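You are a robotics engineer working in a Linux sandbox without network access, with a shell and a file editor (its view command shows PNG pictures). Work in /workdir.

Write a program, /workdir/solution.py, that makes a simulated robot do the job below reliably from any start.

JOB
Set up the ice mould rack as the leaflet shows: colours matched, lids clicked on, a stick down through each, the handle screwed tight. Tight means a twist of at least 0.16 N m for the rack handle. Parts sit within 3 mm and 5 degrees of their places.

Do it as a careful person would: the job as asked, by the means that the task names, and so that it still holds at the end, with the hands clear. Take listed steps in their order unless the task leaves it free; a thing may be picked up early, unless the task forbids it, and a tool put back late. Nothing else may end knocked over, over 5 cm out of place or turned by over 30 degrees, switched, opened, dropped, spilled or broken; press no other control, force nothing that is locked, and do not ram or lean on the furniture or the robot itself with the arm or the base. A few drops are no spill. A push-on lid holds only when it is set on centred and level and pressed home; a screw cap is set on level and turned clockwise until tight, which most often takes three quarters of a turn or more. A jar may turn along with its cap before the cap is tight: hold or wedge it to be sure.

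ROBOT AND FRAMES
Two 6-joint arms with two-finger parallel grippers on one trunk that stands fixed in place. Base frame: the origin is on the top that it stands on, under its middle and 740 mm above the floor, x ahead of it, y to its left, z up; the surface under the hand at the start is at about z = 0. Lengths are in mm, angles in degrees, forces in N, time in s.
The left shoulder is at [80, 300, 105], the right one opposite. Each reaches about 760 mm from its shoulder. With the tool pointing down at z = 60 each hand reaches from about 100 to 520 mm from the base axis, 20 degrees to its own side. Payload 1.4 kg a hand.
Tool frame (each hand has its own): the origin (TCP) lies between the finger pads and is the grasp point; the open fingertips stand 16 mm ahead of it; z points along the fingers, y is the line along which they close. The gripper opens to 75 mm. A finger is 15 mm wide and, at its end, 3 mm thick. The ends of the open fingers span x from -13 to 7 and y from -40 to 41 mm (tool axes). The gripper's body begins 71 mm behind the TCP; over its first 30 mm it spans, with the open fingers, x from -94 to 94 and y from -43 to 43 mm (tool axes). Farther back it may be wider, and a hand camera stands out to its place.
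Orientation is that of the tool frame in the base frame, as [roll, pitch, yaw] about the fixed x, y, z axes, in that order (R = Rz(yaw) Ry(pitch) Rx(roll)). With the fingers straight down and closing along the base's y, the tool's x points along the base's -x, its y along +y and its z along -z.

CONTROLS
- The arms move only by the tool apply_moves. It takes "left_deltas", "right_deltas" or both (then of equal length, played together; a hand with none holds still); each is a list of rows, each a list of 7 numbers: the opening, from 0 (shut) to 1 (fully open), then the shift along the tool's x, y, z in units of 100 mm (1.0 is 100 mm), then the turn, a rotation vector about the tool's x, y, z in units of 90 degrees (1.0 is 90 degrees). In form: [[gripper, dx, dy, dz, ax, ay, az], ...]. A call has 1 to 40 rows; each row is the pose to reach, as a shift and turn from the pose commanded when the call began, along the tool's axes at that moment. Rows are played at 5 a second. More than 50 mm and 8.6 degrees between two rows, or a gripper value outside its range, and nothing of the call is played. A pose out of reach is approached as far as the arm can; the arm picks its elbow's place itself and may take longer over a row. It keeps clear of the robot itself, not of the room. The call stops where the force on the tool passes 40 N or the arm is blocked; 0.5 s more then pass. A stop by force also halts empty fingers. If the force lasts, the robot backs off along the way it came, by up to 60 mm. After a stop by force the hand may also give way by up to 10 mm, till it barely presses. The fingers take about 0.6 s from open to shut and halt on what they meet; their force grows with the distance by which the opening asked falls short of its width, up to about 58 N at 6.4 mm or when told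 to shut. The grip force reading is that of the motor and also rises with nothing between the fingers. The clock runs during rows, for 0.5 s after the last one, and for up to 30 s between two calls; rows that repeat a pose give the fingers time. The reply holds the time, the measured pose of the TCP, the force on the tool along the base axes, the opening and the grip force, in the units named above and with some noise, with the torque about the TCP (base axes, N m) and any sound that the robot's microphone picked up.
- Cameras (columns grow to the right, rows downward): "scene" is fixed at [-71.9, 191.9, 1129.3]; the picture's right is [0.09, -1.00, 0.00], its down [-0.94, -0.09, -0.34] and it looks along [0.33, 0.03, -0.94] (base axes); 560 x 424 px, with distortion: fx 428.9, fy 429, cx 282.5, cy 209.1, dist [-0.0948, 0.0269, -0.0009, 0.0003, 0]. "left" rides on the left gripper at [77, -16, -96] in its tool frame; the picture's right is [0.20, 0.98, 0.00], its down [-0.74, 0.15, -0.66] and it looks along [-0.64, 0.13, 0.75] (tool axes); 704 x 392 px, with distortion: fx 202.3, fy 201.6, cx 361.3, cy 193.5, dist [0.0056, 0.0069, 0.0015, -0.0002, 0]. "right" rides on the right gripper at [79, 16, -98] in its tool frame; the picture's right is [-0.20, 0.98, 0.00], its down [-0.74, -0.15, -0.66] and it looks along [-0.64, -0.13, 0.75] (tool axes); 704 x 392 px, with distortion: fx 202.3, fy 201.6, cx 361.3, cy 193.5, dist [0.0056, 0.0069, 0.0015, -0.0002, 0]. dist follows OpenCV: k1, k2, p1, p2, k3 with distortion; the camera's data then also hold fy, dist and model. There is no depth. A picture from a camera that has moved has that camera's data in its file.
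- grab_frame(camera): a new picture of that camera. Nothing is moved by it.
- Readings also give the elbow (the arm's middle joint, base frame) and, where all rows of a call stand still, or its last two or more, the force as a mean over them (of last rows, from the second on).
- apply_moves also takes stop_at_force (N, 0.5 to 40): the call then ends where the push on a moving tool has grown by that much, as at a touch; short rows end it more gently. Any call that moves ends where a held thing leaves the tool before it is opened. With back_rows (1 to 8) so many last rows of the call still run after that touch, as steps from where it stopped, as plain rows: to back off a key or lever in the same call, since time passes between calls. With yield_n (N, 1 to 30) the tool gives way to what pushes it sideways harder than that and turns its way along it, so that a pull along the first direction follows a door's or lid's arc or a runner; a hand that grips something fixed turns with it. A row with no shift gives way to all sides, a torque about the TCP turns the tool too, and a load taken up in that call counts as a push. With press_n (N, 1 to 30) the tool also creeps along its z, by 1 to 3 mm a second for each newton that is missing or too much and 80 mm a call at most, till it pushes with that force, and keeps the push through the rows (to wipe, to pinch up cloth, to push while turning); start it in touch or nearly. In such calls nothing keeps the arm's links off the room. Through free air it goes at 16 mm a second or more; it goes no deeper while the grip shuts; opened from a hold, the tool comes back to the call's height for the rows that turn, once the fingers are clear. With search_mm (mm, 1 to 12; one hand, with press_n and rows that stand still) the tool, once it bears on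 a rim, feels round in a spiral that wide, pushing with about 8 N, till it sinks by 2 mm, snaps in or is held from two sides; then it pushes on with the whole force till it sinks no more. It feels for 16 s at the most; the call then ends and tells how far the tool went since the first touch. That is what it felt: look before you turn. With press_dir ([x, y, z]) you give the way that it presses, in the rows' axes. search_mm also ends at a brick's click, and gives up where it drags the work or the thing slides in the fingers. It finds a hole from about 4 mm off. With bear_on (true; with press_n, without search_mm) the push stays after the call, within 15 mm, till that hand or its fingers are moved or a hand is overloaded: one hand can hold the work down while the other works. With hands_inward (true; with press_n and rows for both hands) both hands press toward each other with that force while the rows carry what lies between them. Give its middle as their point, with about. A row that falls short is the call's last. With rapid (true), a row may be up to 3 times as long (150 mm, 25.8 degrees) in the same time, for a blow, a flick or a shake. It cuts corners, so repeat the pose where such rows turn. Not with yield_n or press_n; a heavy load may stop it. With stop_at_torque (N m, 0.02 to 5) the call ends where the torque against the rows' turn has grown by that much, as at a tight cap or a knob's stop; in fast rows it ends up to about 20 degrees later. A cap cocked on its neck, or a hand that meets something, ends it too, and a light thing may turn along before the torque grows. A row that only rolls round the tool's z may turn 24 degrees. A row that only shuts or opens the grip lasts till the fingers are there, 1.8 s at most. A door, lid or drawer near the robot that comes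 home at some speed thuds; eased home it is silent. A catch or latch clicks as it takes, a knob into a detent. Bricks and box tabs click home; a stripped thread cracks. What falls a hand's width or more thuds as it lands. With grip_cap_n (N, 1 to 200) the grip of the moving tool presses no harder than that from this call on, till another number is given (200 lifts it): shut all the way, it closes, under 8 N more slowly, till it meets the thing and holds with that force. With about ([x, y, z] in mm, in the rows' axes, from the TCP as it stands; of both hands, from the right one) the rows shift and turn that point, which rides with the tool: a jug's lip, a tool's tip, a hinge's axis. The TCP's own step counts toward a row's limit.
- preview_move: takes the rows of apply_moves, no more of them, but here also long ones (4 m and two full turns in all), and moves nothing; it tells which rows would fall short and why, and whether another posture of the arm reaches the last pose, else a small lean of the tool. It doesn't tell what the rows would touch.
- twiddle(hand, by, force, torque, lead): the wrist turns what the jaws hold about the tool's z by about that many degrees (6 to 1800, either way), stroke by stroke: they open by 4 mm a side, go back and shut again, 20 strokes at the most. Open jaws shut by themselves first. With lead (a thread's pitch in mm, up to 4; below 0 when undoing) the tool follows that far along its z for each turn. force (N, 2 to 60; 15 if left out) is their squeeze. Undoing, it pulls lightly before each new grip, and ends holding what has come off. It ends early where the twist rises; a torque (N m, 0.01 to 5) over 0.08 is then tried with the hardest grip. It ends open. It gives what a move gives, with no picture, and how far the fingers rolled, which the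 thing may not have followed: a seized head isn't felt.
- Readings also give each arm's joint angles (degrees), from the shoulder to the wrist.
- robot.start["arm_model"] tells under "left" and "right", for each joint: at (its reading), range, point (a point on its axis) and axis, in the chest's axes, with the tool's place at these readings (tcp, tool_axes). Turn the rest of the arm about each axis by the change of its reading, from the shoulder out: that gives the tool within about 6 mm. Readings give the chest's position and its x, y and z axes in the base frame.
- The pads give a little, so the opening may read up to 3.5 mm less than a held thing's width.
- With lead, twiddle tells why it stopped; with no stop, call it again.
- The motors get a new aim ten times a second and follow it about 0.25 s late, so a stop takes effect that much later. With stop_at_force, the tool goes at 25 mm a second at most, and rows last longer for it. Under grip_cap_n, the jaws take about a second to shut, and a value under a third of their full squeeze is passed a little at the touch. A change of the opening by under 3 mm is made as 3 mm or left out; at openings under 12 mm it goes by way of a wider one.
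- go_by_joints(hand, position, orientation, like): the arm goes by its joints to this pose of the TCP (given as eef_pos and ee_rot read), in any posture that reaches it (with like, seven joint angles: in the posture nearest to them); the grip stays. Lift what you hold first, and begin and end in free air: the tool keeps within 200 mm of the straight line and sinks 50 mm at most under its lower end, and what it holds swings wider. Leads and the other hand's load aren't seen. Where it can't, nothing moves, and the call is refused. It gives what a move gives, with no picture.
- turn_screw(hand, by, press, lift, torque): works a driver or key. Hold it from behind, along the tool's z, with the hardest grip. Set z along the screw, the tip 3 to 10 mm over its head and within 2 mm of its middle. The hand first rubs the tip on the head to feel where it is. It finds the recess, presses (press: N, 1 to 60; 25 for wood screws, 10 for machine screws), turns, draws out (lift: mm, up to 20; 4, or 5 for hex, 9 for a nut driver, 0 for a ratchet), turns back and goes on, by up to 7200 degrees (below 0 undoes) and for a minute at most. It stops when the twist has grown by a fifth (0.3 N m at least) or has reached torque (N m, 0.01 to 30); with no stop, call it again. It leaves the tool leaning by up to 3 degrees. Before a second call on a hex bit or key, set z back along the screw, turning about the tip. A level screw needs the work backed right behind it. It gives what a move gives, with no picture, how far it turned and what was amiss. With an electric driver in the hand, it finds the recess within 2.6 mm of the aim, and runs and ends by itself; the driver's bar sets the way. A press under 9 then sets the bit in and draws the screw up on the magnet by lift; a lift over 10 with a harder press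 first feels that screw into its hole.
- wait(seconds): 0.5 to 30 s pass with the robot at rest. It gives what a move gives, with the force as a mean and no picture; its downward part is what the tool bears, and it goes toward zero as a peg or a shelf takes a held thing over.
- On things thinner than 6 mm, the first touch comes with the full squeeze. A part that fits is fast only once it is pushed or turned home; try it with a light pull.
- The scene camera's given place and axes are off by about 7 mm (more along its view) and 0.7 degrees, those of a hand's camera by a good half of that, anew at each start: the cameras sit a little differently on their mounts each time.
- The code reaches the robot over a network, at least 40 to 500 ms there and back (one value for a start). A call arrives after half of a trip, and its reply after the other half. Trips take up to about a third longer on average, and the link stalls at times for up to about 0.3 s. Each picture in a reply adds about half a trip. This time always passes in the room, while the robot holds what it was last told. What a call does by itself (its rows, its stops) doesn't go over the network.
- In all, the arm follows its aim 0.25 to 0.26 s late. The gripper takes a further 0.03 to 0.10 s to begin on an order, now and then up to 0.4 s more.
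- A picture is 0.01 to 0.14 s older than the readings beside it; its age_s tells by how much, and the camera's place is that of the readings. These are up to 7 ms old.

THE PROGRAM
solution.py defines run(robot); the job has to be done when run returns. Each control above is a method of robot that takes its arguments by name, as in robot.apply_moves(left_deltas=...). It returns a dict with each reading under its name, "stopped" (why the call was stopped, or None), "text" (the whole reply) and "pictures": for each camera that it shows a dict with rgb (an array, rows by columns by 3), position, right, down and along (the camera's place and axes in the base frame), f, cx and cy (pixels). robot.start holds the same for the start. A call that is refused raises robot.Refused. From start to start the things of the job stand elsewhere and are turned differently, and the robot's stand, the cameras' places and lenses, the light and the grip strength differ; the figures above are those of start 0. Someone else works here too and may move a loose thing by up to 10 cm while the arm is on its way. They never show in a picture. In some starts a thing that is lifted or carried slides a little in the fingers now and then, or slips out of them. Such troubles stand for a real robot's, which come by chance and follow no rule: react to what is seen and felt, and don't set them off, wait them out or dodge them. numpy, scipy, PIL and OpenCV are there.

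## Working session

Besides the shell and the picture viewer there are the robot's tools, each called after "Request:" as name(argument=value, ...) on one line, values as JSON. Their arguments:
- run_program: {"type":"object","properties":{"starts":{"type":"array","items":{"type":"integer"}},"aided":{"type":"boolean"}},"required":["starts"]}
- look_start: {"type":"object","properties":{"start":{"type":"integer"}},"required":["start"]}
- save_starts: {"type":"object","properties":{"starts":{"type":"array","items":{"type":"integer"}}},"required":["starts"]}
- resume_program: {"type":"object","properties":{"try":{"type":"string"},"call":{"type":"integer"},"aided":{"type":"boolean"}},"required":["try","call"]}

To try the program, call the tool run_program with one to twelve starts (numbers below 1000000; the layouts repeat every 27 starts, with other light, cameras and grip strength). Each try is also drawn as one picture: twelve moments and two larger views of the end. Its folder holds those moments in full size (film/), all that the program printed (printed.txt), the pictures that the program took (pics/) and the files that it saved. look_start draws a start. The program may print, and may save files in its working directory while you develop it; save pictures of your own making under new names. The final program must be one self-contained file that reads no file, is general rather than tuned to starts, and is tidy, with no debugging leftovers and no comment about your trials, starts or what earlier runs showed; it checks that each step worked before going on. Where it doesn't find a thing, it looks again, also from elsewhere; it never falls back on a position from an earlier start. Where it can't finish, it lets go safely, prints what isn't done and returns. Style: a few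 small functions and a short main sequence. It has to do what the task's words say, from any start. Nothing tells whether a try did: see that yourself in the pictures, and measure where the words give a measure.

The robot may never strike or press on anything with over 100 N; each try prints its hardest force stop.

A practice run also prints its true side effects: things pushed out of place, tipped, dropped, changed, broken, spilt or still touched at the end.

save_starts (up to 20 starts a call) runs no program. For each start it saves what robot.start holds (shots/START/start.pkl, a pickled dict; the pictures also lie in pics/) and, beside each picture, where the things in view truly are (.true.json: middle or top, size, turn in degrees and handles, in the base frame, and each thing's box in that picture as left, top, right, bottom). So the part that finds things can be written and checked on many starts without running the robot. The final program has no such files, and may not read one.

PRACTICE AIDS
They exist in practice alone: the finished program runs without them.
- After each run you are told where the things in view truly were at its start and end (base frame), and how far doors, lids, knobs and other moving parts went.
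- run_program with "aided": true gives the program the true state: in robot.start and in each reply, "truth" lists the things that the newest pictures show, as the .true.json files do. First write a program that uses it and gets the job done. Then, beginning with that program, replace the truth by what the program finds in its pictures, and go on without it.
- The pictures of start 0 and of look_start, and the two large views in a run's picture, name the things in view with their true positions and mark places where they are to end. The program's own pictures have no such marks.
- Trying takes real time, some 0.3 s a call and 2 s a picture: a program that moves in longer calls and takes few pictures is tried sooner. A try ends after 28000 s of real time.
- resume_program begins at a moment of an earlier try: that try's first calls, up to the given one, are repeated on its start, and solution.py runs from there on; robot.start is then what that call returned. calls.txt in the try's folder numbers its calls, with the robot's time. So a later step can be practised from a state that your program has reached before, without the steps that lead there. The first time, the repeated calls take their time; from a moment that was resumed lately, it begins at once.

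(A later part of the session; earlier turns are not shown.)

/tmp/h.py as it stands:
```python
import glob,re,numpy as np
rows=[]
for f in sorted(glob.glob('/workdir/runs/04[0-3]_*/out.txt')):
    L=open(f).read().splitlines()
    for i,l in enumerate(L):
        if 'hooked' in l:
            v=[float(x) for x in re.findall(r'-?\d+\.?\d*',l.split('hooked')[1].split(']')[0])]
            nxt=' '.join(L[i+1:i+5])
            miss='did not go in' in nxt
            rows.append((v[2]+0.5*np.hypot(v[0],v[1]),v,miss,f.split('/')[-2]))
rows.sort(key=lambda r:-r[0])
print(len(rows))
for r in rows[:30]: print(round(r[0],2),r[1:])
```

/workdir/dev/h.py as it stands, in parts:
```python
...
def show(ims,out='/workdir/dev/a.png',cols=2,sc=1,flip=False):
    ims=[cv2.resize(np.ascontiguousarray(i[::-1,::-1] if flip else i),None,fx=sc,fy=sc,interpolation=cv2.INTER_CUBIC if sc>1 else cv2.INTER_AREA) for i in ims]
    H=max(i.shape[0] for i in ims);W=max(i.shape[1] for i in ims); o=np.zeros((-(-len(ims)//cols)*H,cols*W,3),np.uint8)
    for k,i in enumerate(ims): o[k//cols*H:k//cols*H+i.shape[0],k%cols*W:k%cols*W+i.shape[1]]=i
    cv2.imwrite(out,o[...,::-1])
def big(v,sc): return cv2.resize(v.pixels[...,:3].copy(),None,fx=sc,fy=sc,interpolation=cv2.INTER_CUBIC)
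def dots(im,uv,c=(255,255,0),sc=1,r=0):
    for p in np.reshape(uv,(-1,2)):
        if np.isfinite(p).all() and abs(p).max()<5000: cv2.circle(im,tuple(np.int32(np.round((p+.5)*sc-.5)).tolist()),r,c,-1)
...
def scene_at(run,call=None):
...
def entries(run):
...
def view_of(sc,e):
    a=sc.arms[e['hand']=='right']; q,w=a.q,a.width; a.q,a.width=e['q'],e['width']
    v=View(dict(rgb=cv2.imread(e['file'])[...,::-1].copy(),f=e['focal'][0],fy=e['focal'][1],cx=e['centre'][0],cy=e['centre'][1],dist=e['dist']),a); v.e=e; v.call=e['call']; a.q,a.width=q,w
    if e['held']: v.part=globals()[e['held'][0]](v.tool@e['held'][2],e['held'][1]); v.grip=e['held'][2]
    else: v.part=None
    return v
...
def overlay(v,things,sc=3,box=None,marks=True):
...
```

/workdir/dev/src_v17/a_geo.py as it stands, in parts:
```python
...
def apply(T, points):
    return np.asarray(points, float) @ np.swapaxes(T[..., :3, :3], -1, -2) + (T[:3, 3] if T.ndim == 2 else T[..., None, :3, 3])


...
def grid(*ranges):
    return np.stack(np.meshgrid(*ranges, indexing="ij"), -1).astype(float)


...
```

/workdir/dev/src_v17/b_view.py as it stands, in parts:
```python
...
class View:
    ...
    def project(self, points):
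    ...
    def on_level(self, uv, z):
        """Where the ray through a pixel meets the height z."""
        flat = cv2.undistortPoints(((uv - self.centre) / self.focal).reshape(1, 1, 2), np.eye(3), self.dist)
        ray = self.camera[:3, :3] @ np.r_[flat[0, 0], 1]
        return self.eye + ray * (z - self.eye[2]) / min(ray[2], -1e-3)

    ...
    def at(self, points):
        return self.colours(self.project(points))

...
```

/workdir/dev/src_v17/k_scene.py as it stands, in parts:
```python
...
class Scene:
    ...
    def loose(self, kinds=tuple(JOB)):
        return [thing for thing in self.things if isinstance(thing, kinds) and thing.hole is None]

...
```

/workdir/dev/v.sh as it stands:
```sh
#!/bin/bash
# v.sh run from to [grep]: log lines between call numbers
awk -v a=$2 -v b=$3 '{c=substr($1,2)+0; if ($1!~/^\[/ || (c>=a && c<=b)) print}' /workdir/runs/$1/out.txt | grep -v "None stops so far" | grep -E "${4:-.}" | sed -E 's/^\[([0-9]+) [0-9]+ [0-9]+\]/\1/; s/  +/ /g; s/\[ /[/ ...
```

View /workdir/runs/048_start217/film.png

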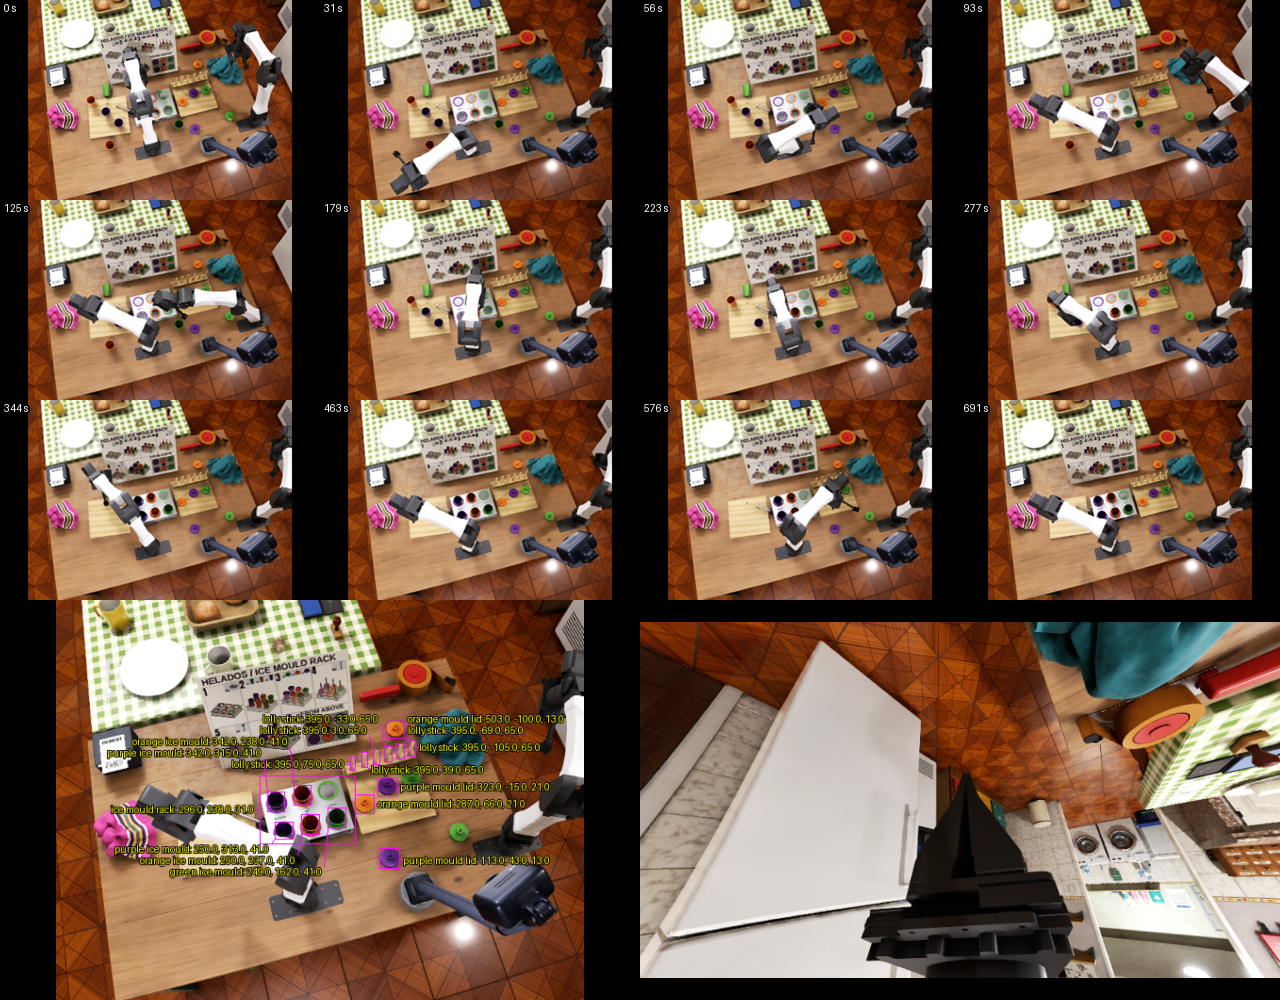

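```bash
cd /workdir/dev; W=220 ./v.sh 048_start217 219 250; ls ../runs/048_start217/pics | sed -n 1,400p | grep -E "^(2[2-4])" | head -40; sed -n 228,245p ../runs/048_start217/moves.txt | cut -c1-260
```

```text
219 PLACED orange mould 2 [0.5 0. -0.8 -0.7 0.8 0. ] 0.98 
219 choose green mould [470.5 479.3 20.8] 87.13 left 17 None
221 check green mould [470.2 481.7 22.8] 88.97 0.97
221 choose green mould [470.2 481.7 22.8] 88.97 left 17 None
223 hover green mould [0.9 -1.3 1.5 0.3 -0.3 -0. ] 0.99
230 shut 44.30 45 [-1.6 0.9 -2.7 0. -0.3 0.3] [-1.6 -0.4 0. ]
232 in hand [-0.4 -0.5 1.4 0.2 -3.1 -0.2] 0.92
232 deliver green mould None [36.1 29.5 86.6 67.9 -24.9 99.8]
236 touch down green mould [373. 542.7 25.5] [6.5 1.5 5.8 0.1 1. -0.1] [0.1 1. 7.3]
239 choose green mould [390. 510. 29.] 84.50 left 1 4
241 check green mould [398.4 521.8 27.2] 88.39 0
242 >> apply_moves None heard: thud
248 check again green mould [402.8 516.1 23.1] 91.90 0
248 relocated green lid [322 -91 16] t1 0.99 | green lid [128 -174 9] t2 0.93
248 no way
221_left.json
221_left.png
223_left.json
223_left.png
233_left.json
233_left.png
235_left.json
235_left.png
340 l 7 [258.8 185.8 171.6] q [31.3 -2.5  0.  95.9 82.7 92.3  1.2] F [ 0.1 -0.8 -1. ] w 0.5
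342 l 7 [288.5 314.8 171.4] q [-2.8 -3.6  0.  96.9 81.6 91.8  1.8] F [ 2.1 -0.6  1.2] w 0.5
344 l 7 [234.5 444.1 172.6] q [-38.3  -4.4   0.   97.3  81.7  92.1   1.2] F [-0.3 -1.2 -0.1] w 0.5
346 l 7 [116.1 516.9 171.3] q [-74.3  -4.    0.   97.3  82.4  91.6   0.1] F [-0.6 -1.  -1.1] w 0.5
348 l 7 [-22.3 509.1 174.2] q [-109.7   -4.9    0.    97.4   82.    92.2   -0.6] F [-0.1 -0.2  0.6] w 0.5
350 l 17 [-43.2 575.5 172.3] q [-118.7   -2.9    0.    97.2   77.3   90.7   90.7] F [ 0.8 -0.8 -0.8] w 0.5
352 l 8 [136.3 582.9 173.5] q [-83.3  -3.1   0.   97.   77.8  90.5  91.5] F [ 0.5  0.9 -0.7] w 0.5
354 l 8 [289.9 490.5 172.4] q [-48.   -2.1   0.   96.4  77.4  90.2  91.9] F [-0.8 -0.4 -1.6] w 0.5
356 l 8 [358.9 322.9 174.9] q [-12.7  -2.1   0.   95.9  77.5  90.2  92. ] F [-0.4  0.2 -0.1] w 0.5
358 l 8 [320.6 144.4 174.4] q [22.8 -1.3  0.  95.2 77.4 90.6 92.4] F [-0.3  0.9 -1.1] w 0.5
360 l 8 [188.3  25.1 175.7] q [57.  -0.9  0.  94.5 77.9 90.6 91.4] F [-1.7  1.  -2. ] w 0.5
362 r 3 [ 325.5 -421.7  234.4] q [-24.8  -3.2   0.   82.7  76.7  89.6   0. ] F [0.1 0.1 0. ] w 0.0
363 l 22 [247.4 522.2 233.1] q [-50.1  -3.6   0.   83.5  76.3  89.6   0.1] F [ 0.6 -1.  -0.7] w 0.5
364 r 5 [ 268.1 -402.7  171.2] q [-27.4  -1.7   0.   95.2  82.8  88.5   0.3] F [0.7 0.4 0.5] w 0.0
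366 r 7 [ 287.7 -276.5  169. ] q [ 4.9 -2.6  0.  96.6 82.2 88.3 -1.3] F [ 1.  -1.2  0.1] w 0.0
368 r 7 [ 237.4 -161.3  172.8] q [37.1 -3.3  0.  96.3 83.  88.2 -2.3] F [-0.5 -0.2 -0.9] w 0.0
370 r 7 [132.4 -89.  172.6] q [70.1 -4.1  0.  97.1 82.7 88.2 -2.3] F [-0.4 -1.6 -0.9] w 0.0
372 r 17 [154.7 -20.3 174.3] q [ 79.7  -2.9   0.   96.8  77.8  89.8 -92.6] F [-1.1 -2.4 -2. ] w 0.0
```

```bash
cd /workdir/dev; cat h.py; cat src/d_arm.py; cat src/e_plan.py
```

```text
"""offline harness"""
import pickle,sys,glob,json,time,os
for f in sorted(glob.glob('/workdir/dev/src/[a-w]_*.py')): exec(compile(open(f).read(),f,'exec'))
np.set_printoptions(precision=2,suppress=True,linewidth=200)
def read_pose(o,h):
    r,p,y=o[h+'_ee_rot']; return pose(spin(Z,y)@spin(Y,p)@spin(X,r),o[h+'_eef_pos'])
def load(run):
    d=pickle.load(open(f'/workdir/runs/{run}/log.pkl','rb')); st=d['start']; arms={}
    for h in ('left','right'):
        a=ArmModel([60,300 if h=='left' else -300,105],read_pose(st,h),inv(read_pose(st,h))@camera_pose(st['pictures'][h])); a.hand=h; a.casts=[]; a.wood=np.ones(1); arms[h]=a
    views=[]
    for e in d['log']:
        a=arms[e['cam']]; a.q=inverse(a.base,e['T']); a.width=e['grip']; v=View(e['pic'],a); v.tag=e['tag']; v.e=e; views.append(v)
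    return st,arms,views
def show(ims,out='/workdir/dev/a.png',cols=2,sc=1,flip=False):
    ims=[cv2.resize(np.ascontiguousarray(i[::-1,::-1] if flip else i),None,fx=sc,fy=sc,interpolation=cv2.INTER_CUBIC if sc>1 else cv2.INTER_AREA) for i in ims]
    H=max(i.shape[0] for i in ims);W=max(i.shape[1] for i in ims); o=np.zeros((-(-len(ims)//cols)*H,cols*W,3),np.uint8)
    for k,i in enumerate(ims): o[k//cols*H:k//cols*H+i.shape[0],k%cols*W:k%cols*W+i.shape[1]]=i
    cv2.imwrite(out,o[...,::-1])
def big(v,sc): return cv2.resize(v.pixels[...,:3].copy(),None,fx=sc,fy=sc,interpolation=cv2.INTER_CUBIC)
def dots(im,uv,c=(255,255,0),sc=1,r=0):
    for p in np.reshape(uv,(-1,2)):
        if np.isfinite(p).all() and abs(p).max()<5000: cv2.circle(im,tuple(np.int32(np.round((p+.5)*sc-.5)).tolist()),r,c,-1)
RUNS7=[f'007_start{s}' for s in (1,2,3,6,8,11,14,15,16,17,21,24)]
def truth(s):
    out={}
    for f in glob.glob(f'/workdir/shots/{s}/pics/*.true.json'):
        for t in json.load(open(f))['things']: out[(t['name'],tuple(t['centre']))]=t
    return list(out.values())
def loaded(run):
    st,arms,V=load(run); E,rack=pickle.load(open(f'/workdir/runs/{run}/cal.pkl','rb'))
    for h,a in arms.items(): a.errors=E[h]
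    for v in V: v.place()
    return st,arms,V,rack
def state(run):
    d=pickle.load(open(f'/workdir/runs/{run}/state.pkl','rb')); arms={}
    for h in ('left','right'):
        a=Arm.__new__(Arm); a.held=None; a.__dict__.update(d['arms'][h]); arms[h]=a
    files=[f for f in sorted(glob.glob(f'/workdir/runs/{run}/pics/*.png'),key=lambda f:int(os.path.basename(f).split('_')[0])) if 'scene' not in f and not os.path.basename(f).startswith('000')]
    files=files[len(files)-len(d['views']):]; V=[]
    for e,f in zip(d['views'],files):
        a=arms[e['hand']]; assert e['hand'] in f; q,w=a.q,a.width; a.q,a.width=e['q'],e['width']
        v=View(dict(rgb=cv2.imread(f)[...,::-1].copy(),f=e['focal'][0],fy=e['focal'][1],cx=e['centre'][0],cy=e['centre'][1],dist=e['dist']),a); v.e=e; v.call=e['call']; V.append(v); a.q,a.width=q,w
    return d,arms,V
def log(*a): pass
def truths(*a): return ''
import copy as _copy
def scene_at(run,call=None):
    cps=sorted(int(os.path.basename(f)[2:-4]) for f in glob.glob(f'/workdir/runs/{run}/cp*.pkl')); c=cps[-1] if call is None else max([cps[0]]+[k for k in cps if k<=call])
    class Loader(pickle.Unpickler):
        def persistent_load(s,k): return None if k=='robot' else globals()[k]
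    sc=Loader(open(f'/workdir/runs/{run}/cp{c}.pkl','rb')).load(); tb=sc.table
    tb.points=tb.CORNER+tb.CELL*grid(*map(range,(*tb.SIZE,tb.LEVELS))); tb.forget(Obstacles(MAST))
    [sc.__dict__.setdefault(k, 0) for k in ('sweeps', 'drawn', 'daring')]
    for t in sc.things: t.__dict__.setdefault('looks', 0); t.__dict__.setdefault('misses', 0)
    for a in sc.arms: a.__dict__.setdefault('squeeze', 20); a.__dict__.setdefault('slipped', False); a.__dict__.setdefault('casts', [])
    if run in RECAL:
        for a in sc.arms: a.errors=RECAL[run][a.hand].copy()
    return sc
RECAL=pickle.load(open('/workdir/dev/recal.pkl','rb'))
def calls_of(run,pat):
    return [int(l[1:].split()[0]) for l in open(f'/workdir/runs/{run}/out.txt') if l.startswith('[') and pat in l]
def before(run,call):
    sc=scene_at(run,call-1); return sc,view_of(sc,[e for e in entries(run) if e['call']<=call][-1])
def entries(run):
    out=[]
    with open(f'/workdir/runs/{run}/views.pkl','rb') as f:
        while True:
            try: out.append(pickle.load(f))
            except EOFError: break
    files=[f for f in sorted(glob.glob(f'/workdir/runs/{run}/pics/*.png'),key=lambda f:int(os.path.basename(f).split('_')[0])) if 'scene' not in f and not os.path.basename(f).startswith('000')]
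    files=files[len(files)-len(out):]
    for e,f in zip(out,files): assert e['hand'] in f; e['file']=f
    return out
def view_of(sc,e):
    a=sc.arms[e['hand']=='right']; q,w=a.q,a.width; a.q,a.width=e['q'],e['width']
    v=View(dict(rgb=cv2.imread(e['file'])[...,::-1].copy(),f=e['focal'][0],fy=e['focal'][1],cx=e['centre'][0],cy=e['centre'][1],dist=e['dist']),a); v.e=e; v.call=e['call']; a.q,a.width=q,w
    if e['held']: v.part=globals()[e['held'][0]](v.tool@e['held'][2],e['held'][1]); v.grip=e['held'][2]
    else: v.part=None
    return v
def views_at(run,*calls):
    sc=scene_at(run,calls[0]); return sc,[view_of(sc,e) for e in entries(run) if e['call'] in calls]
def overlay(v,things,sc=3,box=None,marks=True):
    im=big(v,sc)
    for t in things:
        for m,step in t.edges(v,t.place,3):
            if not len(m): continue
            hid=t.hidden(v,apply(t.place,m[:,:3])); dots(im,v.project(apply(t.place,m[~hid,:3])),(0,255,255),sc,1)
            if marks: dots(im,m[(step>9)&~hid,3:5],(255,0,0),sc,1)
    if box is not None:
        c=np.nan_to_num(v.project(box[0]),nan=200); w,h=box[1:]; x=int(np.clip(c[0]-w/2,0,704-w)); y=int(np.clip(c[1]-h/2,0,392-h)); im=im[y*sc:(y+h)*sc,x*sc:(x+w)*sc]
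    return im


# ---------------------------------------------------------------- moving

class Trouble(Exception):
    """A step has not worked."""


class NoWay(Trouble):
    """The arm cannot get to a pose."""


def steps(start, end, mm, degrees):
    """Joint angles from start (left out) to end, so close together that the tool moves by this much at most."""
    tools = forward(0, np.linspace(start, end, 9))
    shifts = np.linalg.norm(np.diff(tools[:, :3, 3], axis=0), axis=1)
    turns = np.degrees(np.linalg.norm(np.diff(tools[:, :3, :3], axis=0), axis=(1, 2))) / 2 ** 0.5
    return np.linspace(start, end, 2 + int(8 * max(shifts.max() / mm, turns.max() / degrees)))[1:]


def along(points, mm, degrees):
    return np.vstack([steps(start, end, mm, degrees) for start, end in zip(points, points[1:])])


class Arm(ArmModel):
    """One arm with its hand. Poses are true ones; joint angles are those that are read."""

    PLAY = np.array([0.2, 0.48, 0.4, 0.28, 0.28, 0.25])  # how far friction keeps each joint behind its aim
    STIFFNESS = np.radians([80, 80, 80, 10, 10, 10]) * 1000  # N mm for each degree that a joint is off its aim

    def __init__(self, robot, hand):
        self.robot, self.hand, self.side = robot, hand, 1 if hand == "left" else -1
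        start = self.read_pose(robot.start)
        super().__init__((60, 300 * self.side, 105), start, inv(start) @ camera_pose(robot.start["pictures"][hand]))
        self.heard, self.slipped = "", False
        self.read(robot.start)
        self.rest = self.joints_for(self.over(50 if hand == "left" else -25, 290, 230, 23))
        self.aim, self.trust, self.opening = self.q.copy(), np.ones(6), 75.0
        self.wood, self.casts = np.ones(1), []  # how warm the table has looked to its camera, and how the greys have
        self.held = self.grip = None  # the part in the fingers, and its pose in the tool's axes
        self.squeeze = 10

    def read_pose(self, reply):
        roll, pitch, yaw = reply[self.hand + "_ee_rot"]
        return pose(spin(Z, yaw) @ spin(Y, pitch) @ spin(X, roll), reply[self.hand + "_eef_pos"])

    def read(self, reply):
        self.reply, self.q = reply, inverse(self.base, self.read_pose(reply))
        self.width, self.force = reply[self.hand + "_grip_width"], np.array(reply[self.hand + "_wrist_force"])
        self.heard += "".join(line for line in reply["text"].splitlines() if "heard" in line)
        self.slipped |= "left the tool" in reply["text"]

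    @property
    def tool(self):
        return self.tool_at(self.q)

    @property
    def carried(self):
        return None if self.held is None else moved_balls(self.grip, self.held.balls)

    def look(self):
        if self.held:
            self.held.place = self.tool @ self.grip
        return View(self.robot.grab_frame(camera=self.hand)["pictures"][self.hand], self)

    def rows(self, aims):
        rows = [[self.opening / 75, *gap(forward(0, self.aim), T) / np.repeat([100, 90], 3)] for T in forward(0, aims)]
        return {self.hand + "_deltas": np.array(rows).tolist()}

    def barred(self, path):
        """Where a way leads close by the robot's body: how many of its postures the robot would take before it stops short, if it would."""
        if self.own_room(path, self.opening, self.carried).min() < 45:
            with suppress(self.robot.Refused):
                if short := re.search(r"row (\d+): the arm would meet", self.robot.preview_move(**self.rows(path[:40]))["text"]):
                    return int(short[1]) - 1
        return None

    def send(self, aims, **options):
        """Plays rows that take the joints' aims through these angles."""
        for some in np.split(aims, range(40, len(aims), 40)):
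            try:
                self.read(self.robot.apply_moves(**self.rows(some), **options))
            except self.robot.Refused as refusal:
                raise NoWay(refusal) from None
            self.aim = some[-1].copy()
            if self.reply["stopped"] or "short by" in self.reply["text"]:
                self.aim, self.trust = self.q.copy(), np.zeros(6)
                raise Trouble(self.reply["stopped"]) if self.reply["stopped"] else NoWay("the arm fell short")

    def follow(self, path, free=True):
        """Takes the joints through these angles, with their aims leading by the play."""
        lead, aims = np.clip(self.aim - self.q, -self.PLAY, self.PLAY), [self.aim]
        for last, q in zip([self.q, *path], path):
            lead = np.clip(lead + 8 * (q - last), -self.PLAY, self.PLAY)
            aims.append(q + lead)
        before = self.q
        self.send(along(aims, 40, 7.5))
        if free:
            settled = (abs(self.q - before) > 2) & (abs(lead) == self.PLAY)
            self.aim -= settled * (1 - 0.8 * self.trust) * (self.aim - self.q - lead)
            self.trust[settled] = 1

    def straight(self, T, free=True, mm=12):
        """Takes the tool along a straight line to T."""
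        step = gap(self.tool, T)
        count = 1 + int(max(np.linalg.norm(step[:3]) / mm, np.linalg.norm(step[3:]) / 6))
        path = self.joints_for(np.array([nudged(self.tool, step * part) for part in np.linspace(0, 1, count + 1)[1:]]))
        if slack(path).min() < -1:
            raise NoWay("the way is out of reach")
        self.follow(path, free)

    def settle(self, T, point=(0, 0, 0), within=1.0):
        """Corrects the joints till this point of the tool is where T has it."""
        goal = self.joints_for(T)
        for attempt in range(6):
            if np.linalg.norm(apply(self.tool, point) - apply(T, point)) < within * (1 + attempt / 8) and abs(goal - self.q).max() < 0.6:
                break
            beyond = np.where(abs(goal - self.q) > 0.1, goal + 0.8 * self.PLAY * np.sign(goal - self.q), self.q)
            self.send(along([self.aim, beyond, beyond, goal], 40, 7.5))
            self.aim += np.clip(0.5 * (self.q - goal), -0.2, 0.2)

    def haul(self, T, newtons=30):
        """Takes the tool to T against a resistance, by leading the aims with what the joints lag, up to this force."""
        for _ in range(25):
            way = (T - self.tool)[:3, 3]
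            if np.linalg.norm(way) < 3 or np.linalg.norm(self.force) > newtons:
                break
            goal = self.joints_for(shift(min(8 / np.linalg.norm(way) - 1, 0) * way) @ T)
            self.send(along([self.aim, self.aim + 0.8 * (goal - self.q)], 12, 3))
            log('   hauled', gap(self.tool, T), self.force)

    def loaded(self, q, point, newtons, twist=0.0):
        """The aims with which this point of the tool bears down so hard at q, and twists clockwise with so many N m."""
        tools = self.tool_at(q + 0.01 * np.eye(7, 6))
        lifts = apply(tools, [point])[:, 0, 2]
        turns = np.radians([rotvec(T[:3, :3] @ tools[6, :3, :3].T)[2] for T in tools[:6]])
        return q - (newtons * (lifts[:6] - lifts[6]) + 1000 * twist * turns) / np.radians(0.01) / self.STIFFNESS

    def push(self, point, newtons, twist=0.0):
        self.send(along([self.aim, self.loaded(self.q, point, newtons, twist)], 25, 5))

    def open(self, width):
        self.opening = float(width)
        self.send(self.aim[None])

    def shut(self, newtons):
        self.opening, self.squeeze = 0.0, newtons
        for _ in range(2):
            with suppress(Trouble):
                return self.send(np.tile(self.aim, (3, 1)), grip_cap_n=newtons)

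    def balls(self, q, opening, carried=None):
        """The hand, the forearm and what is carried, as rows of balls for each set of joint angles."""
        joints, tool = self.links_at(q)
        finger = FINGER + (0, opening / 2, 0, 0)
        hand = [CAMERA * (1, -self.side, 1, 1), BODY, finger, finger * (1, -1, 1, 1)] + ([] if carried is None else [carried])
        links = np.stack([joints[n] + (joints[n + 1] - joints[n]) * part for n, part in ((2, 0.5), (2, 0), (1, 0.75), (1, 0.5), (1, 0.25), (1, 0))], -2)
        return np.concatenate([moved_balls(tool, np.vstack(hand)), np.insert(links, 3, 45, -1)], -2)

    def own_room(self, q, opening, carried=None):
        """How far the hand and what it carries keep from where the robot stops it short of the mast, the arm's own base and its upper arm."""
        joints, tool = chain(self.base * Z, q)
        finger = GUARD[:3] + (0, opening / 2, 0, 0)
        hand = [finger, finger * (1, -1, 1, 1), GUARD[3:] * (1, self.side, 1, 1)] + ([] if carried is None else [carried + (0, 0, 0, 22)])
        balls = moved_balls(tool, np.vstack(hand))
        centres, (shoulder, elbow) = balls[..., :3], joints[:2, ..., None, :]
        part = np.clip(((centres - shoulder) * (elbow - shoulder)).sum(-1, keepdims=True) / UPPER ** 2, 0, 1)
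        upper = np.linalg.norm(centres - shoulder - part * (elbow - shoulder), axis=-1) - 30 + 33 * part[..., 0]
        foot, post, mast = (np.linalg.norm(centres - np.clip(centres, middle - corner, middle + corner), axis=-1)
                            for middle, corner in np.array([(0 * Z, (21, 86, 54)), (0 * Z, 51 * Z), (self.base * (-1, -1, 0), 30 * Z)]))
        return (np.min([upper, foot, post - 25, mast - 50], 0) - balls[..., 3]).min(-1)

    def room(self, q, obstacles, opening, carried=None):
        return np.minimum(obstacles.clearance(self.balls(q, opening, carried)), self.own_room(q, opening, carried) - 5)

    def solids(self):
        """The arm at rest, as the other one has to mind it."""
        joints, tool = self.links_at(self.rest)
        links = [link_solid(start, end, 48) for start, end in zip(joints, joints[1:])]
        base = [(shift(*self.base[:2], 0), solid) for solid in ((0, 0, 52, 52, 0, 70), (0, 0, 46, 46, 70, 150))]
        return links + base + [(tool, (85, 35, 25, 25, -200, -55)), (tool, (30, 40, 25, 5, -55, 18))]

    def over(self, azimuth, radius, z, tilt=0.0, roll=0.0, side=0.0):
        """A tool pose, told from the arm's own base."""
        return pose(leaning(azimuth, tilt, roll, side), (*self.base[:2], z) + spin(Z, azimuth) @ (radius * X))

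    def waypoints(self, ends):
        """Postures that lift the hand from both ends of a way, and high ones between them."""
        lifted = [shift(T[:3, 3] + rise * Z - back * T[:3, 2]) @ pose(spin(spin(Z, q[0]) @ Y, -lean) @ T[:3, :3]) for q, T in zip(ends, self.tool_at(ends))
                  for rise, back in ((25, 0), (0, 35), (55, 0), (20, 60), (90, 0), (130, 0)) for lean in (0, 12, 24)]
        high = [np.r_[q[0], self.joints_for(self.over(0, radius, 235, tilt))[1:5], q[5]]
                for q in np.linspace(*ends, 4) for radius, tilt in ((210, 18), (290, 24), (420, 42))]
        return np.vstack([self.joints_for(np.array(lifted)), high])

    def route(self, goal, obstacles, wary):
        """Joint angles to pass on a way to the goal, or None. Where wary, the way keeps well clear of the obstacles; else more ways are tried."""
        carried, opening = self.carried, max(self.width, self.opening)
        ends = np.array([self.q, goal])
        rooms, places = self.room(ends, obstacles, opening, carried), forward(0, ends)[:, :3, 3]

        def clear(q):
            away = np.linalg.norm(forward(0, q)[:, None, :3, 3] - places, axis=-1)
            needed = (np.minimum(rooms, 6) - 1.5 + (0.08 if wary else 0.04) * away).min(1)
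            return self.room(q, obstacles, opening, carried) >= np.minimum(needed, 14 if wary else 8)
        nodes = self.waypoints(ends)
        if not wary:
            nodes = np.r_[nodes, nodes + DICE.normal(0, 8, nodes.shape), nodes + DICE.normal(0, 20, nodes.shape)]
        nodes = np.r_[ends, nodes[(slack(nodes) > 1.5) & clear(nodes)]]
        lengths = np.linalg.norm((nodes[:, None] - nodes) * (1, 1, 1, 0.7, 0.7, 0.4), axis=-1) + 3
        proven, refusals = np.zeros(lengths.shape, bool), 0
        for _ in range(700):
            ahead, path = dijkstra(lengths, indices=1, return_predecessors=True)[1], [0]
            while path[-1] > 1 or len(path) == 1:
                path.append(ahead[path[-1]])
            if path[-1] != 1 or refusals > 15:
                return None
            for a, b in zip(path, path[1:]):
                q = steps(nodes[a], nodes[b], 14, 6)
                proven[a, b] = proven[a, b] or all(clear(q[n::3]).all() for n in range(min(3, len(q))))
                if not proven[a, b]:
                    break
            else:
                legs = [np.r_[steps(nodes[a], nodes[b], 30, 6.5), nodes[[b]]] for a, b in zip(path, path[1:])]
                if (taken := self.barred(np.vstack(legs))) is None:
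                    return list(np.vstack(legs))
                leg, refusals = (np.cumsum([len(leg) for leg in legs]) <= taken).sum(), refusals + 1
                a, b = path[leg:leg + 2]
                log('barred', taken, leg, len(legs))
            lengths[a, b] = lengths[b, a] = np.inf
        return None

    def travel(self, T, obstacles):
        """Takes the tool to T through free air."""
        goal = self.joints_for(T)
        path = slack(goal) > 0 and (self.route(goal, obstacles, True) or self.route(goal, obstacles, False))
        if not path:
            raise NoWay("there is no clear way")
        self.follow(path)
        if abs(self.q - goal).max() > 1.5:
            self.send(np.tile(self.aim, (3, 1)))
        if abs(gap(self.tool, T) / np.repeat([20, 5], 3)).max() > 1:
            raise NoWay("the arm did not get there")


# ---------------------------------------------------------------- choosing grips

class Grasp:
    """A way to hold a part: the tool's pose in the part's axes, which may be turned about the part's upright."""

    def __init__(self, tool, turns, width, opening, squeeze, cost=0.0):
        self.turns, self.width, self.opening, self.squeeze, self.cost = turns, width, opening, squeeze, cost
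        self.tools = pose(spin(Z, np.array(turns))) @ tool


def pinch(height, depth, lean, turn=0):
    """A tool pose that has this point of a part's upright so deep between the fingers, which lean about their closing line."""
    return pose(spin(Z, turn) @ spin(Y, lean) @ DOWN, height * Z) @ up(-depth)


def lean_of(grip):
    return np.degrees(np.arctan2(grip[0, 2], -grip[2, 2]))


ANY_WAY, EITHER_WAY = np.arange(0, 360, 11.25), (0, 180)
NO_GRASP = Grasp(np.eye(4), [0], 0, 0, 0, np.inf)
FINGERTIPS = [Grasp(pinch(0, 16, lean), ANY_WAY, 0, 0, 10, abs(lean) / 20) for lean in range(-60, 61, 10)]  # for pushing


def shunning(tools, failures):
    """The cost of trying tool poses that are like those that have failed."""
    unlike = np.linalg.norm((tools[:, None] - np.reshape(failures, (-1, 4, 4)))[..., :3, :] * (1, 1, 1, 0.02), axis=(2, 3))
    return np.where((unlike < 0.3).sum(1) < 2, 2 * (unlike < 0.6).sum(1), np.inf)


def accesses(arm, grasps, place, moves, obstacles, failures=(), leeway=0):
    """For each grasp of a part at this place: the cost of its best tool pose that can also make these shifts, and that pose."""
    which = np.concatenate([[n] * len(grasp.tools) for n, grasp in enumerate(grasps)])
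    tools = place @ np.concatenate([grasp.tools for grasp in grasps])
    q = arm.joints_for(pose(p=moves)[:, None] @ tools)
    spare, room = np.minimum(slack(q), q[..., 2] - (0 if leeway else 38)).min(0) + min(leeway, 1.5), np.full(len(tools), -1.0)
    for opening in {grasp.opening for grasp in grasps}:
        some = (spare > 2) & np.array([grasps[n].opening == opening for n in which])
        if some.any():
            room[some] = arm.room(q[:, some], obstacles, opening).min(0) + leeway
    q = q[0]
    cost = 4 * ramp(room, 12, 1.5) ** 2 + 2 * ramp(spare, 8, 2) + ramp(q[:, 2], 60, 30) + abs(q[:, 4:]).sum(1) / 200 + shunning(tools, failures)
    cost[room < 1.5] = np.inf
    best = [np.flatnonzero(which == n)[cost[which == n].argmin()] for n in range(len(grasps))]
    return cost[best] + [grasp.cost / 2 for grasp in grasps], tools[best]


def viewpoints(arm, point, R, obstacles, distance, part=None):
    """Free tool poses, the best first, that are turned about like R and have a point well in the camera's view, and a part there unhidden."""
    azimuth = heading(point - arm.base)
    roll = np.clip(wrap(heading(R[:, 1]) - azimuth - 90), -105, 105)
    turns = np.array([spin(spin(Z, azimuth) @ Y, -lean) @ R for lean in (0, 10, 20)]
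                     + [leaning(azimuth, tilt, one) for one in (roll, roll / 2, 0, 80, -80) for tilt in (0, 10, 20, 30, 40, 50)])
    tools = np.concatenate([pose(turns, point - turns @ (0.15 * ahead, 0, ahead)) for ahead in (distance, 0.75 * distance, 1.5 * distance)])
    q = arm.joints_for(tools)
    room = arm.room(q, obstacles, max(arm.opening, arm.width), arm.carried)
    cost = 8 * ramp(room, 16, 0) + 3 * ramp(tools[:, 2, 3], 100, 60) + 8 * (slack(q) < 3) + np.add.outer(range(3), np.arange(len(turns)) / 20).ravel()
    tools, cost = tools[cost < 8], cost[cost < 8]
    if part is not None:
        corners = apply(part.place, part.pieces[0][::5])
        cost += [6 * part.others.hide(corners, eye).mean() for eye in (tools @ arm.mount())[:, :3, 3]]
    return tools[np.argsort(cost)]
```

```bash
cd /workdir/dev; cat > t150.py <<'E'
from h import *
run='048_start217'; E=entries(run); sc=scene_at(run,239)
ims=[]
for e in E:
    if 221<=e['call']<=248:
        v=view_of(sc,e); im=big(v,1); cv2.putText(im,str(e['call']),(5,25),0,1,(255,255,255),2); 
        p=[t for t in sc.loose(Mould)][0]
        dots(im,v.project(apply(p.place,p.pieces[0])),(0,255,255),1,1)
        ims.append(im)
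show(ims,cols=2,sc=.9)
E
python3 t150.py; grep -E "^(23[0-9]|24[0-3]) " ../runs/048_start217/moves.txt | cut -c1-200; cat ../runs/048_start217/calls.txt | sed -n 234,244p
```

```text
230 l 3 [477.9 477.6  29.9] q [-25.3  31.6   0.   86.3  41.2  75.8 -32.1] F [-1.6 -0.4  0. ] w 44.3
231 l 3 [477.3 479.2  52.1] q [-25.6  30.8   0.   82.4  46.3  75.6 -32.5] F [-0.7  0.1 -1.8] w 44.3
233 l 11 [360.9 506.2 173.5] q [-25.7  11.9   0.   81.9  76.7  93.9 -88.2] F [ 0.2  1.  -0.2] w 44.3
235 l 6 [388.7 502.3  59.9] q [-36.1  28.9   0.   82.4  73.4  65.4 -99.8] F [-1.1 -2.3 -0.6] w 44.3
236 l 4 [390.6 500.   45.9] q [-36.2  28.7   0.   86.   69.3  64.1 -99.9] F [0.1 1.  7.3] w 44.3
237 l 1 [391.2 498.6  46.5] q [-36.   28.7   0.   86.   69.5  64.  -99.8] F [-1.4 -1.   1.1] w 44.3
238 l 1 [391.6 499.   46.6] q [-36.   28.7   0.   86.   69.3  64.  -99.9] F [ 0.6 -0.1  0.5] w 61.3
239 l 3 [391.  499.5  70.2] q [ -36.1   28.3    0.    81.1   75.    64.  -100. ] F [ 1.8  1.4 -1.1] w 61.3
240 l 6 [393.8 497.6 115.8] q [-23.4  26.3   0.   74.4  79.5  91.6 -85.9] F [ 0.5  1.1 -0.8] w 66.2
242 l 3 [393.8 497.7 119.7] q [-23.3  25.9   0.   74.3  79.6  92.  -85.7] F [-0.7 -0.3 -0.9] w 0.5
243 l 5 [378.2 475.8 188.1] q [-20.6  13.8   0.   75.7  78.8  94.  -68.5] F [1.5 0.6 0.1] w 0.5
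234 364.1 s grab_frame
235 366.1 s apply_moves
236 367.6 s apply_moves
237 368.5 s apply_moves
238 369.6 s apply_moves
239 370.9 s apply_moves
240 373.2 s apply_moves
241 373.4 s grab_frame
242 378.8 s apply_moves
243 380.5 s apply_moves
244 380.7 s grab_frame
```

View /workdir/dev/a.png

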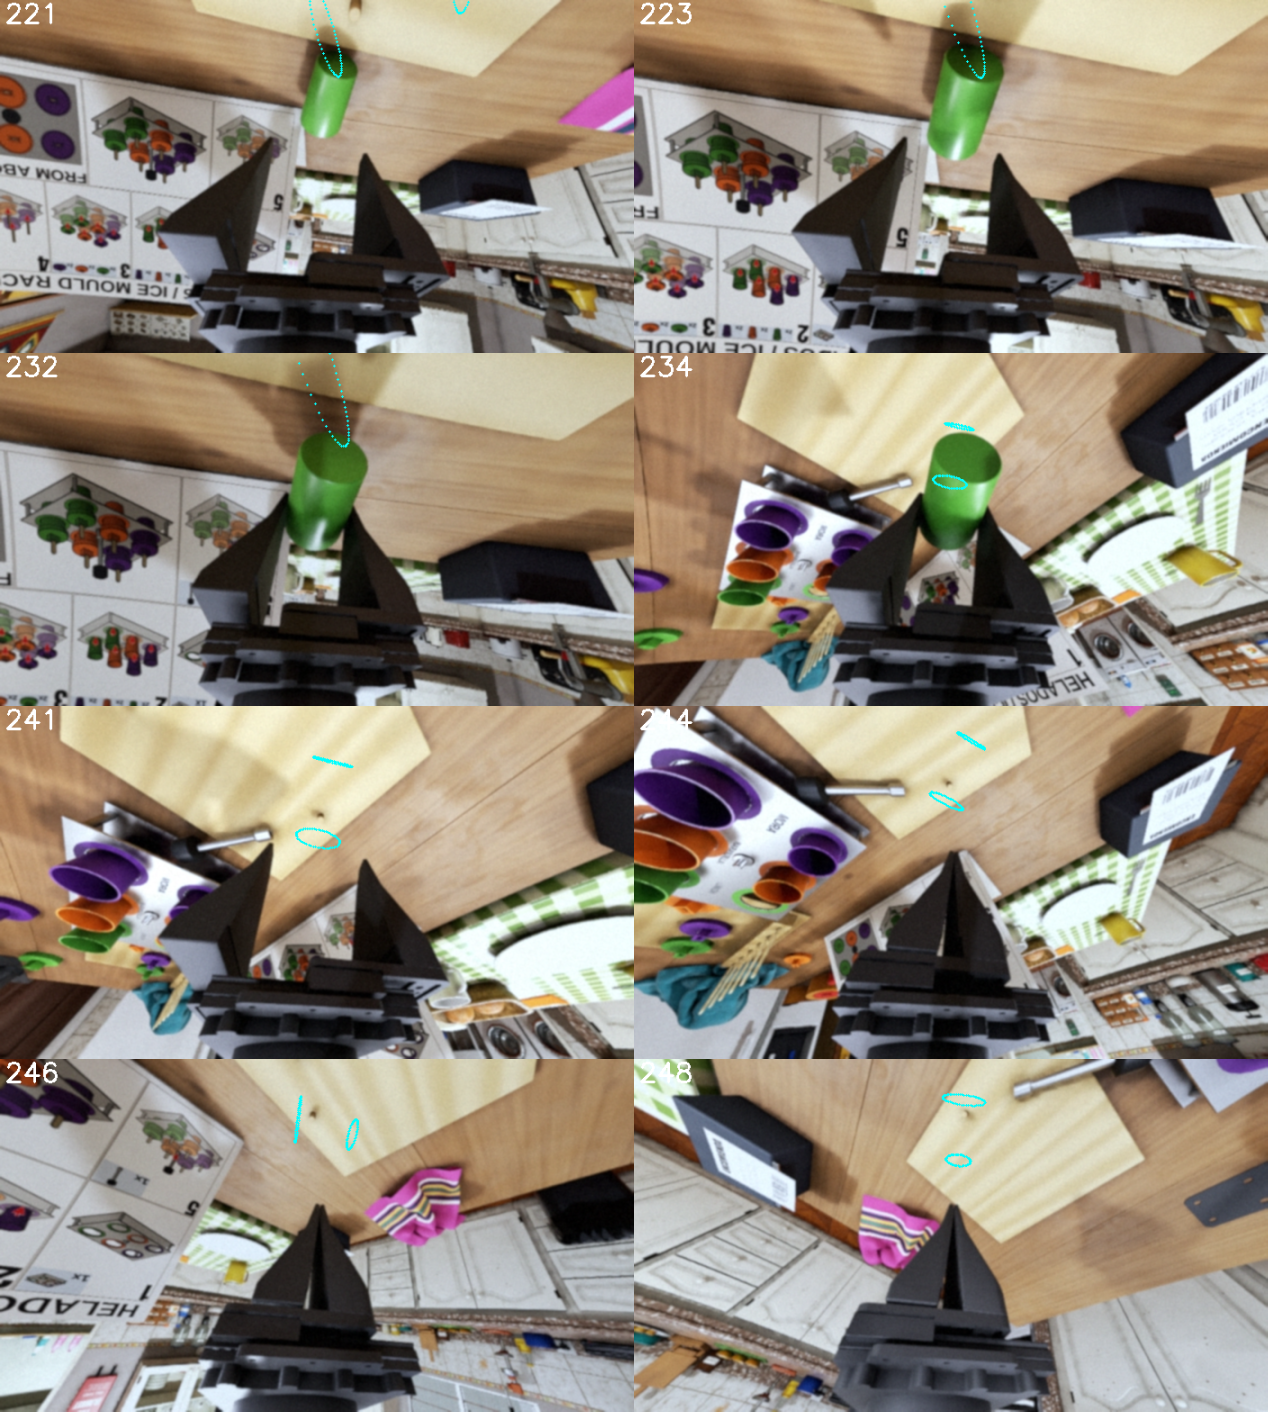

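```bash
cd /workdir/dev; cat > t150.py <<'E'
from h import *
run='048_start217'; E=entries(run); sc=scene_at(run,239)
ims=[]; A=[];b=[]
V={e['call']:view_of(sc,e) for e in E if 221<=e['call']<=248}
for c,uv in ((241,(317/.9,(815-706)/.9)),(244,((947-634)/.9,(782-706)/.9)),(246,(313/.9,(1113-1059)/.9)),(248,((967-634)/.9,(1113-1059)/.9))):
    print(c,V[c].on_level(np.array(uv),12))
P=np.array([395,520,12.])
for c,v in V.items():
    ims.append(overlay(v,[],5,(P,70,70),False))
show(ims,cols=4)
E
python3 t150.py
```

```text
241 [393.56 493.14  12.  ]
244 [394.04 494.14  12.  ]
246 [395.26 494.45  12.  ]
248 [395.76 493.33  12.  ]
```

View /workdir/dev/a.png

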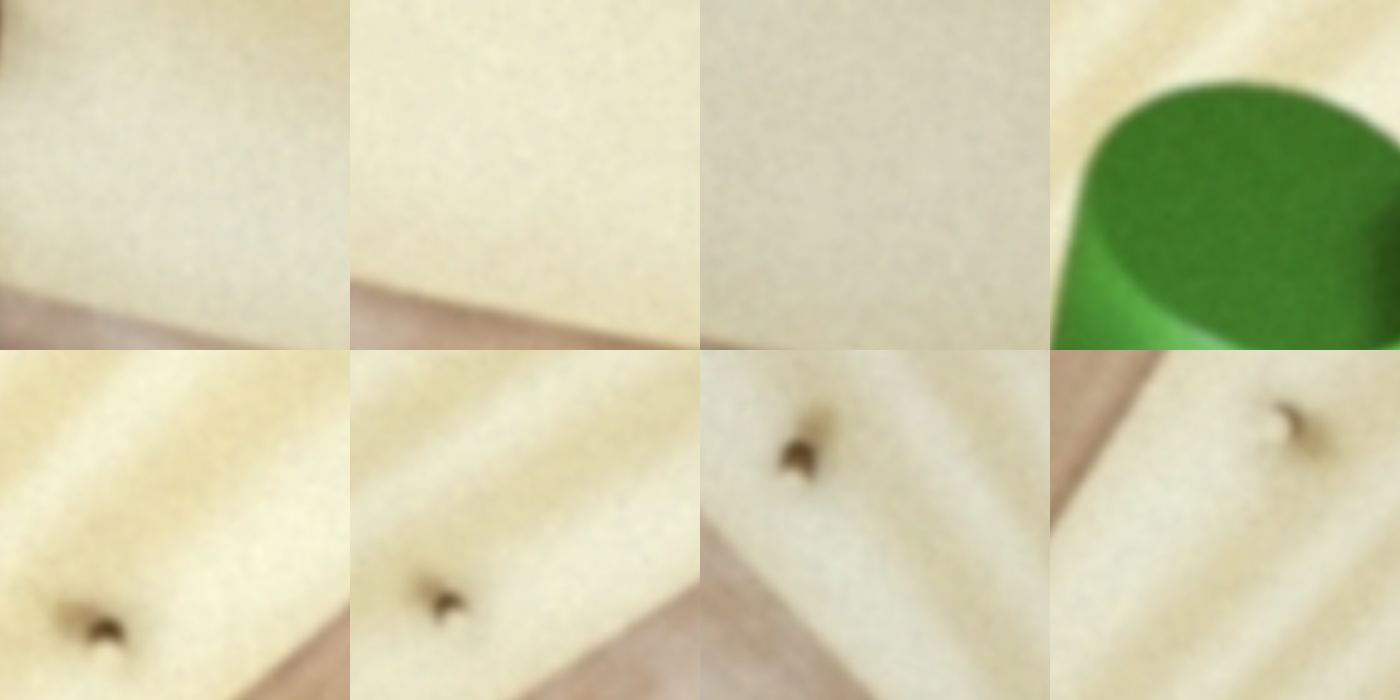

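```bash
cd /workdir/dev; cat > t151.py <<'E'
from h import *
ims=[]
for run in ['048_start%d'%s for s in (212,214,216,217,219,222)]:
    E=entries(run); sc=scene_at(run,100); r=sc.rack.middle
    P=grid(np.arange(480,150,-1.),np.arange(r[1]+420,r[1]-440,-1.),[8])[:,:,0]
    best=np.full(P.shape[:2],1e9); im=np.zeros((*P.shape[:2],3))
    for e in E[:42]:
        if e['held']: continue
        v=view_of(sc,e); c=v.at(P); d=np.linalg.norm(P-v.eye,axis=-1); ok=np.isfinite(c[...,0])&(d<best)&(v.eye[2]>200)
        best[ok]=d[ok]; im[ok]=c[ok]
    ims.append(np.uint8(im.clip(0,255)))
show(ims,cols=2)
E
python3 t151.py
```

```text
(no output)
```

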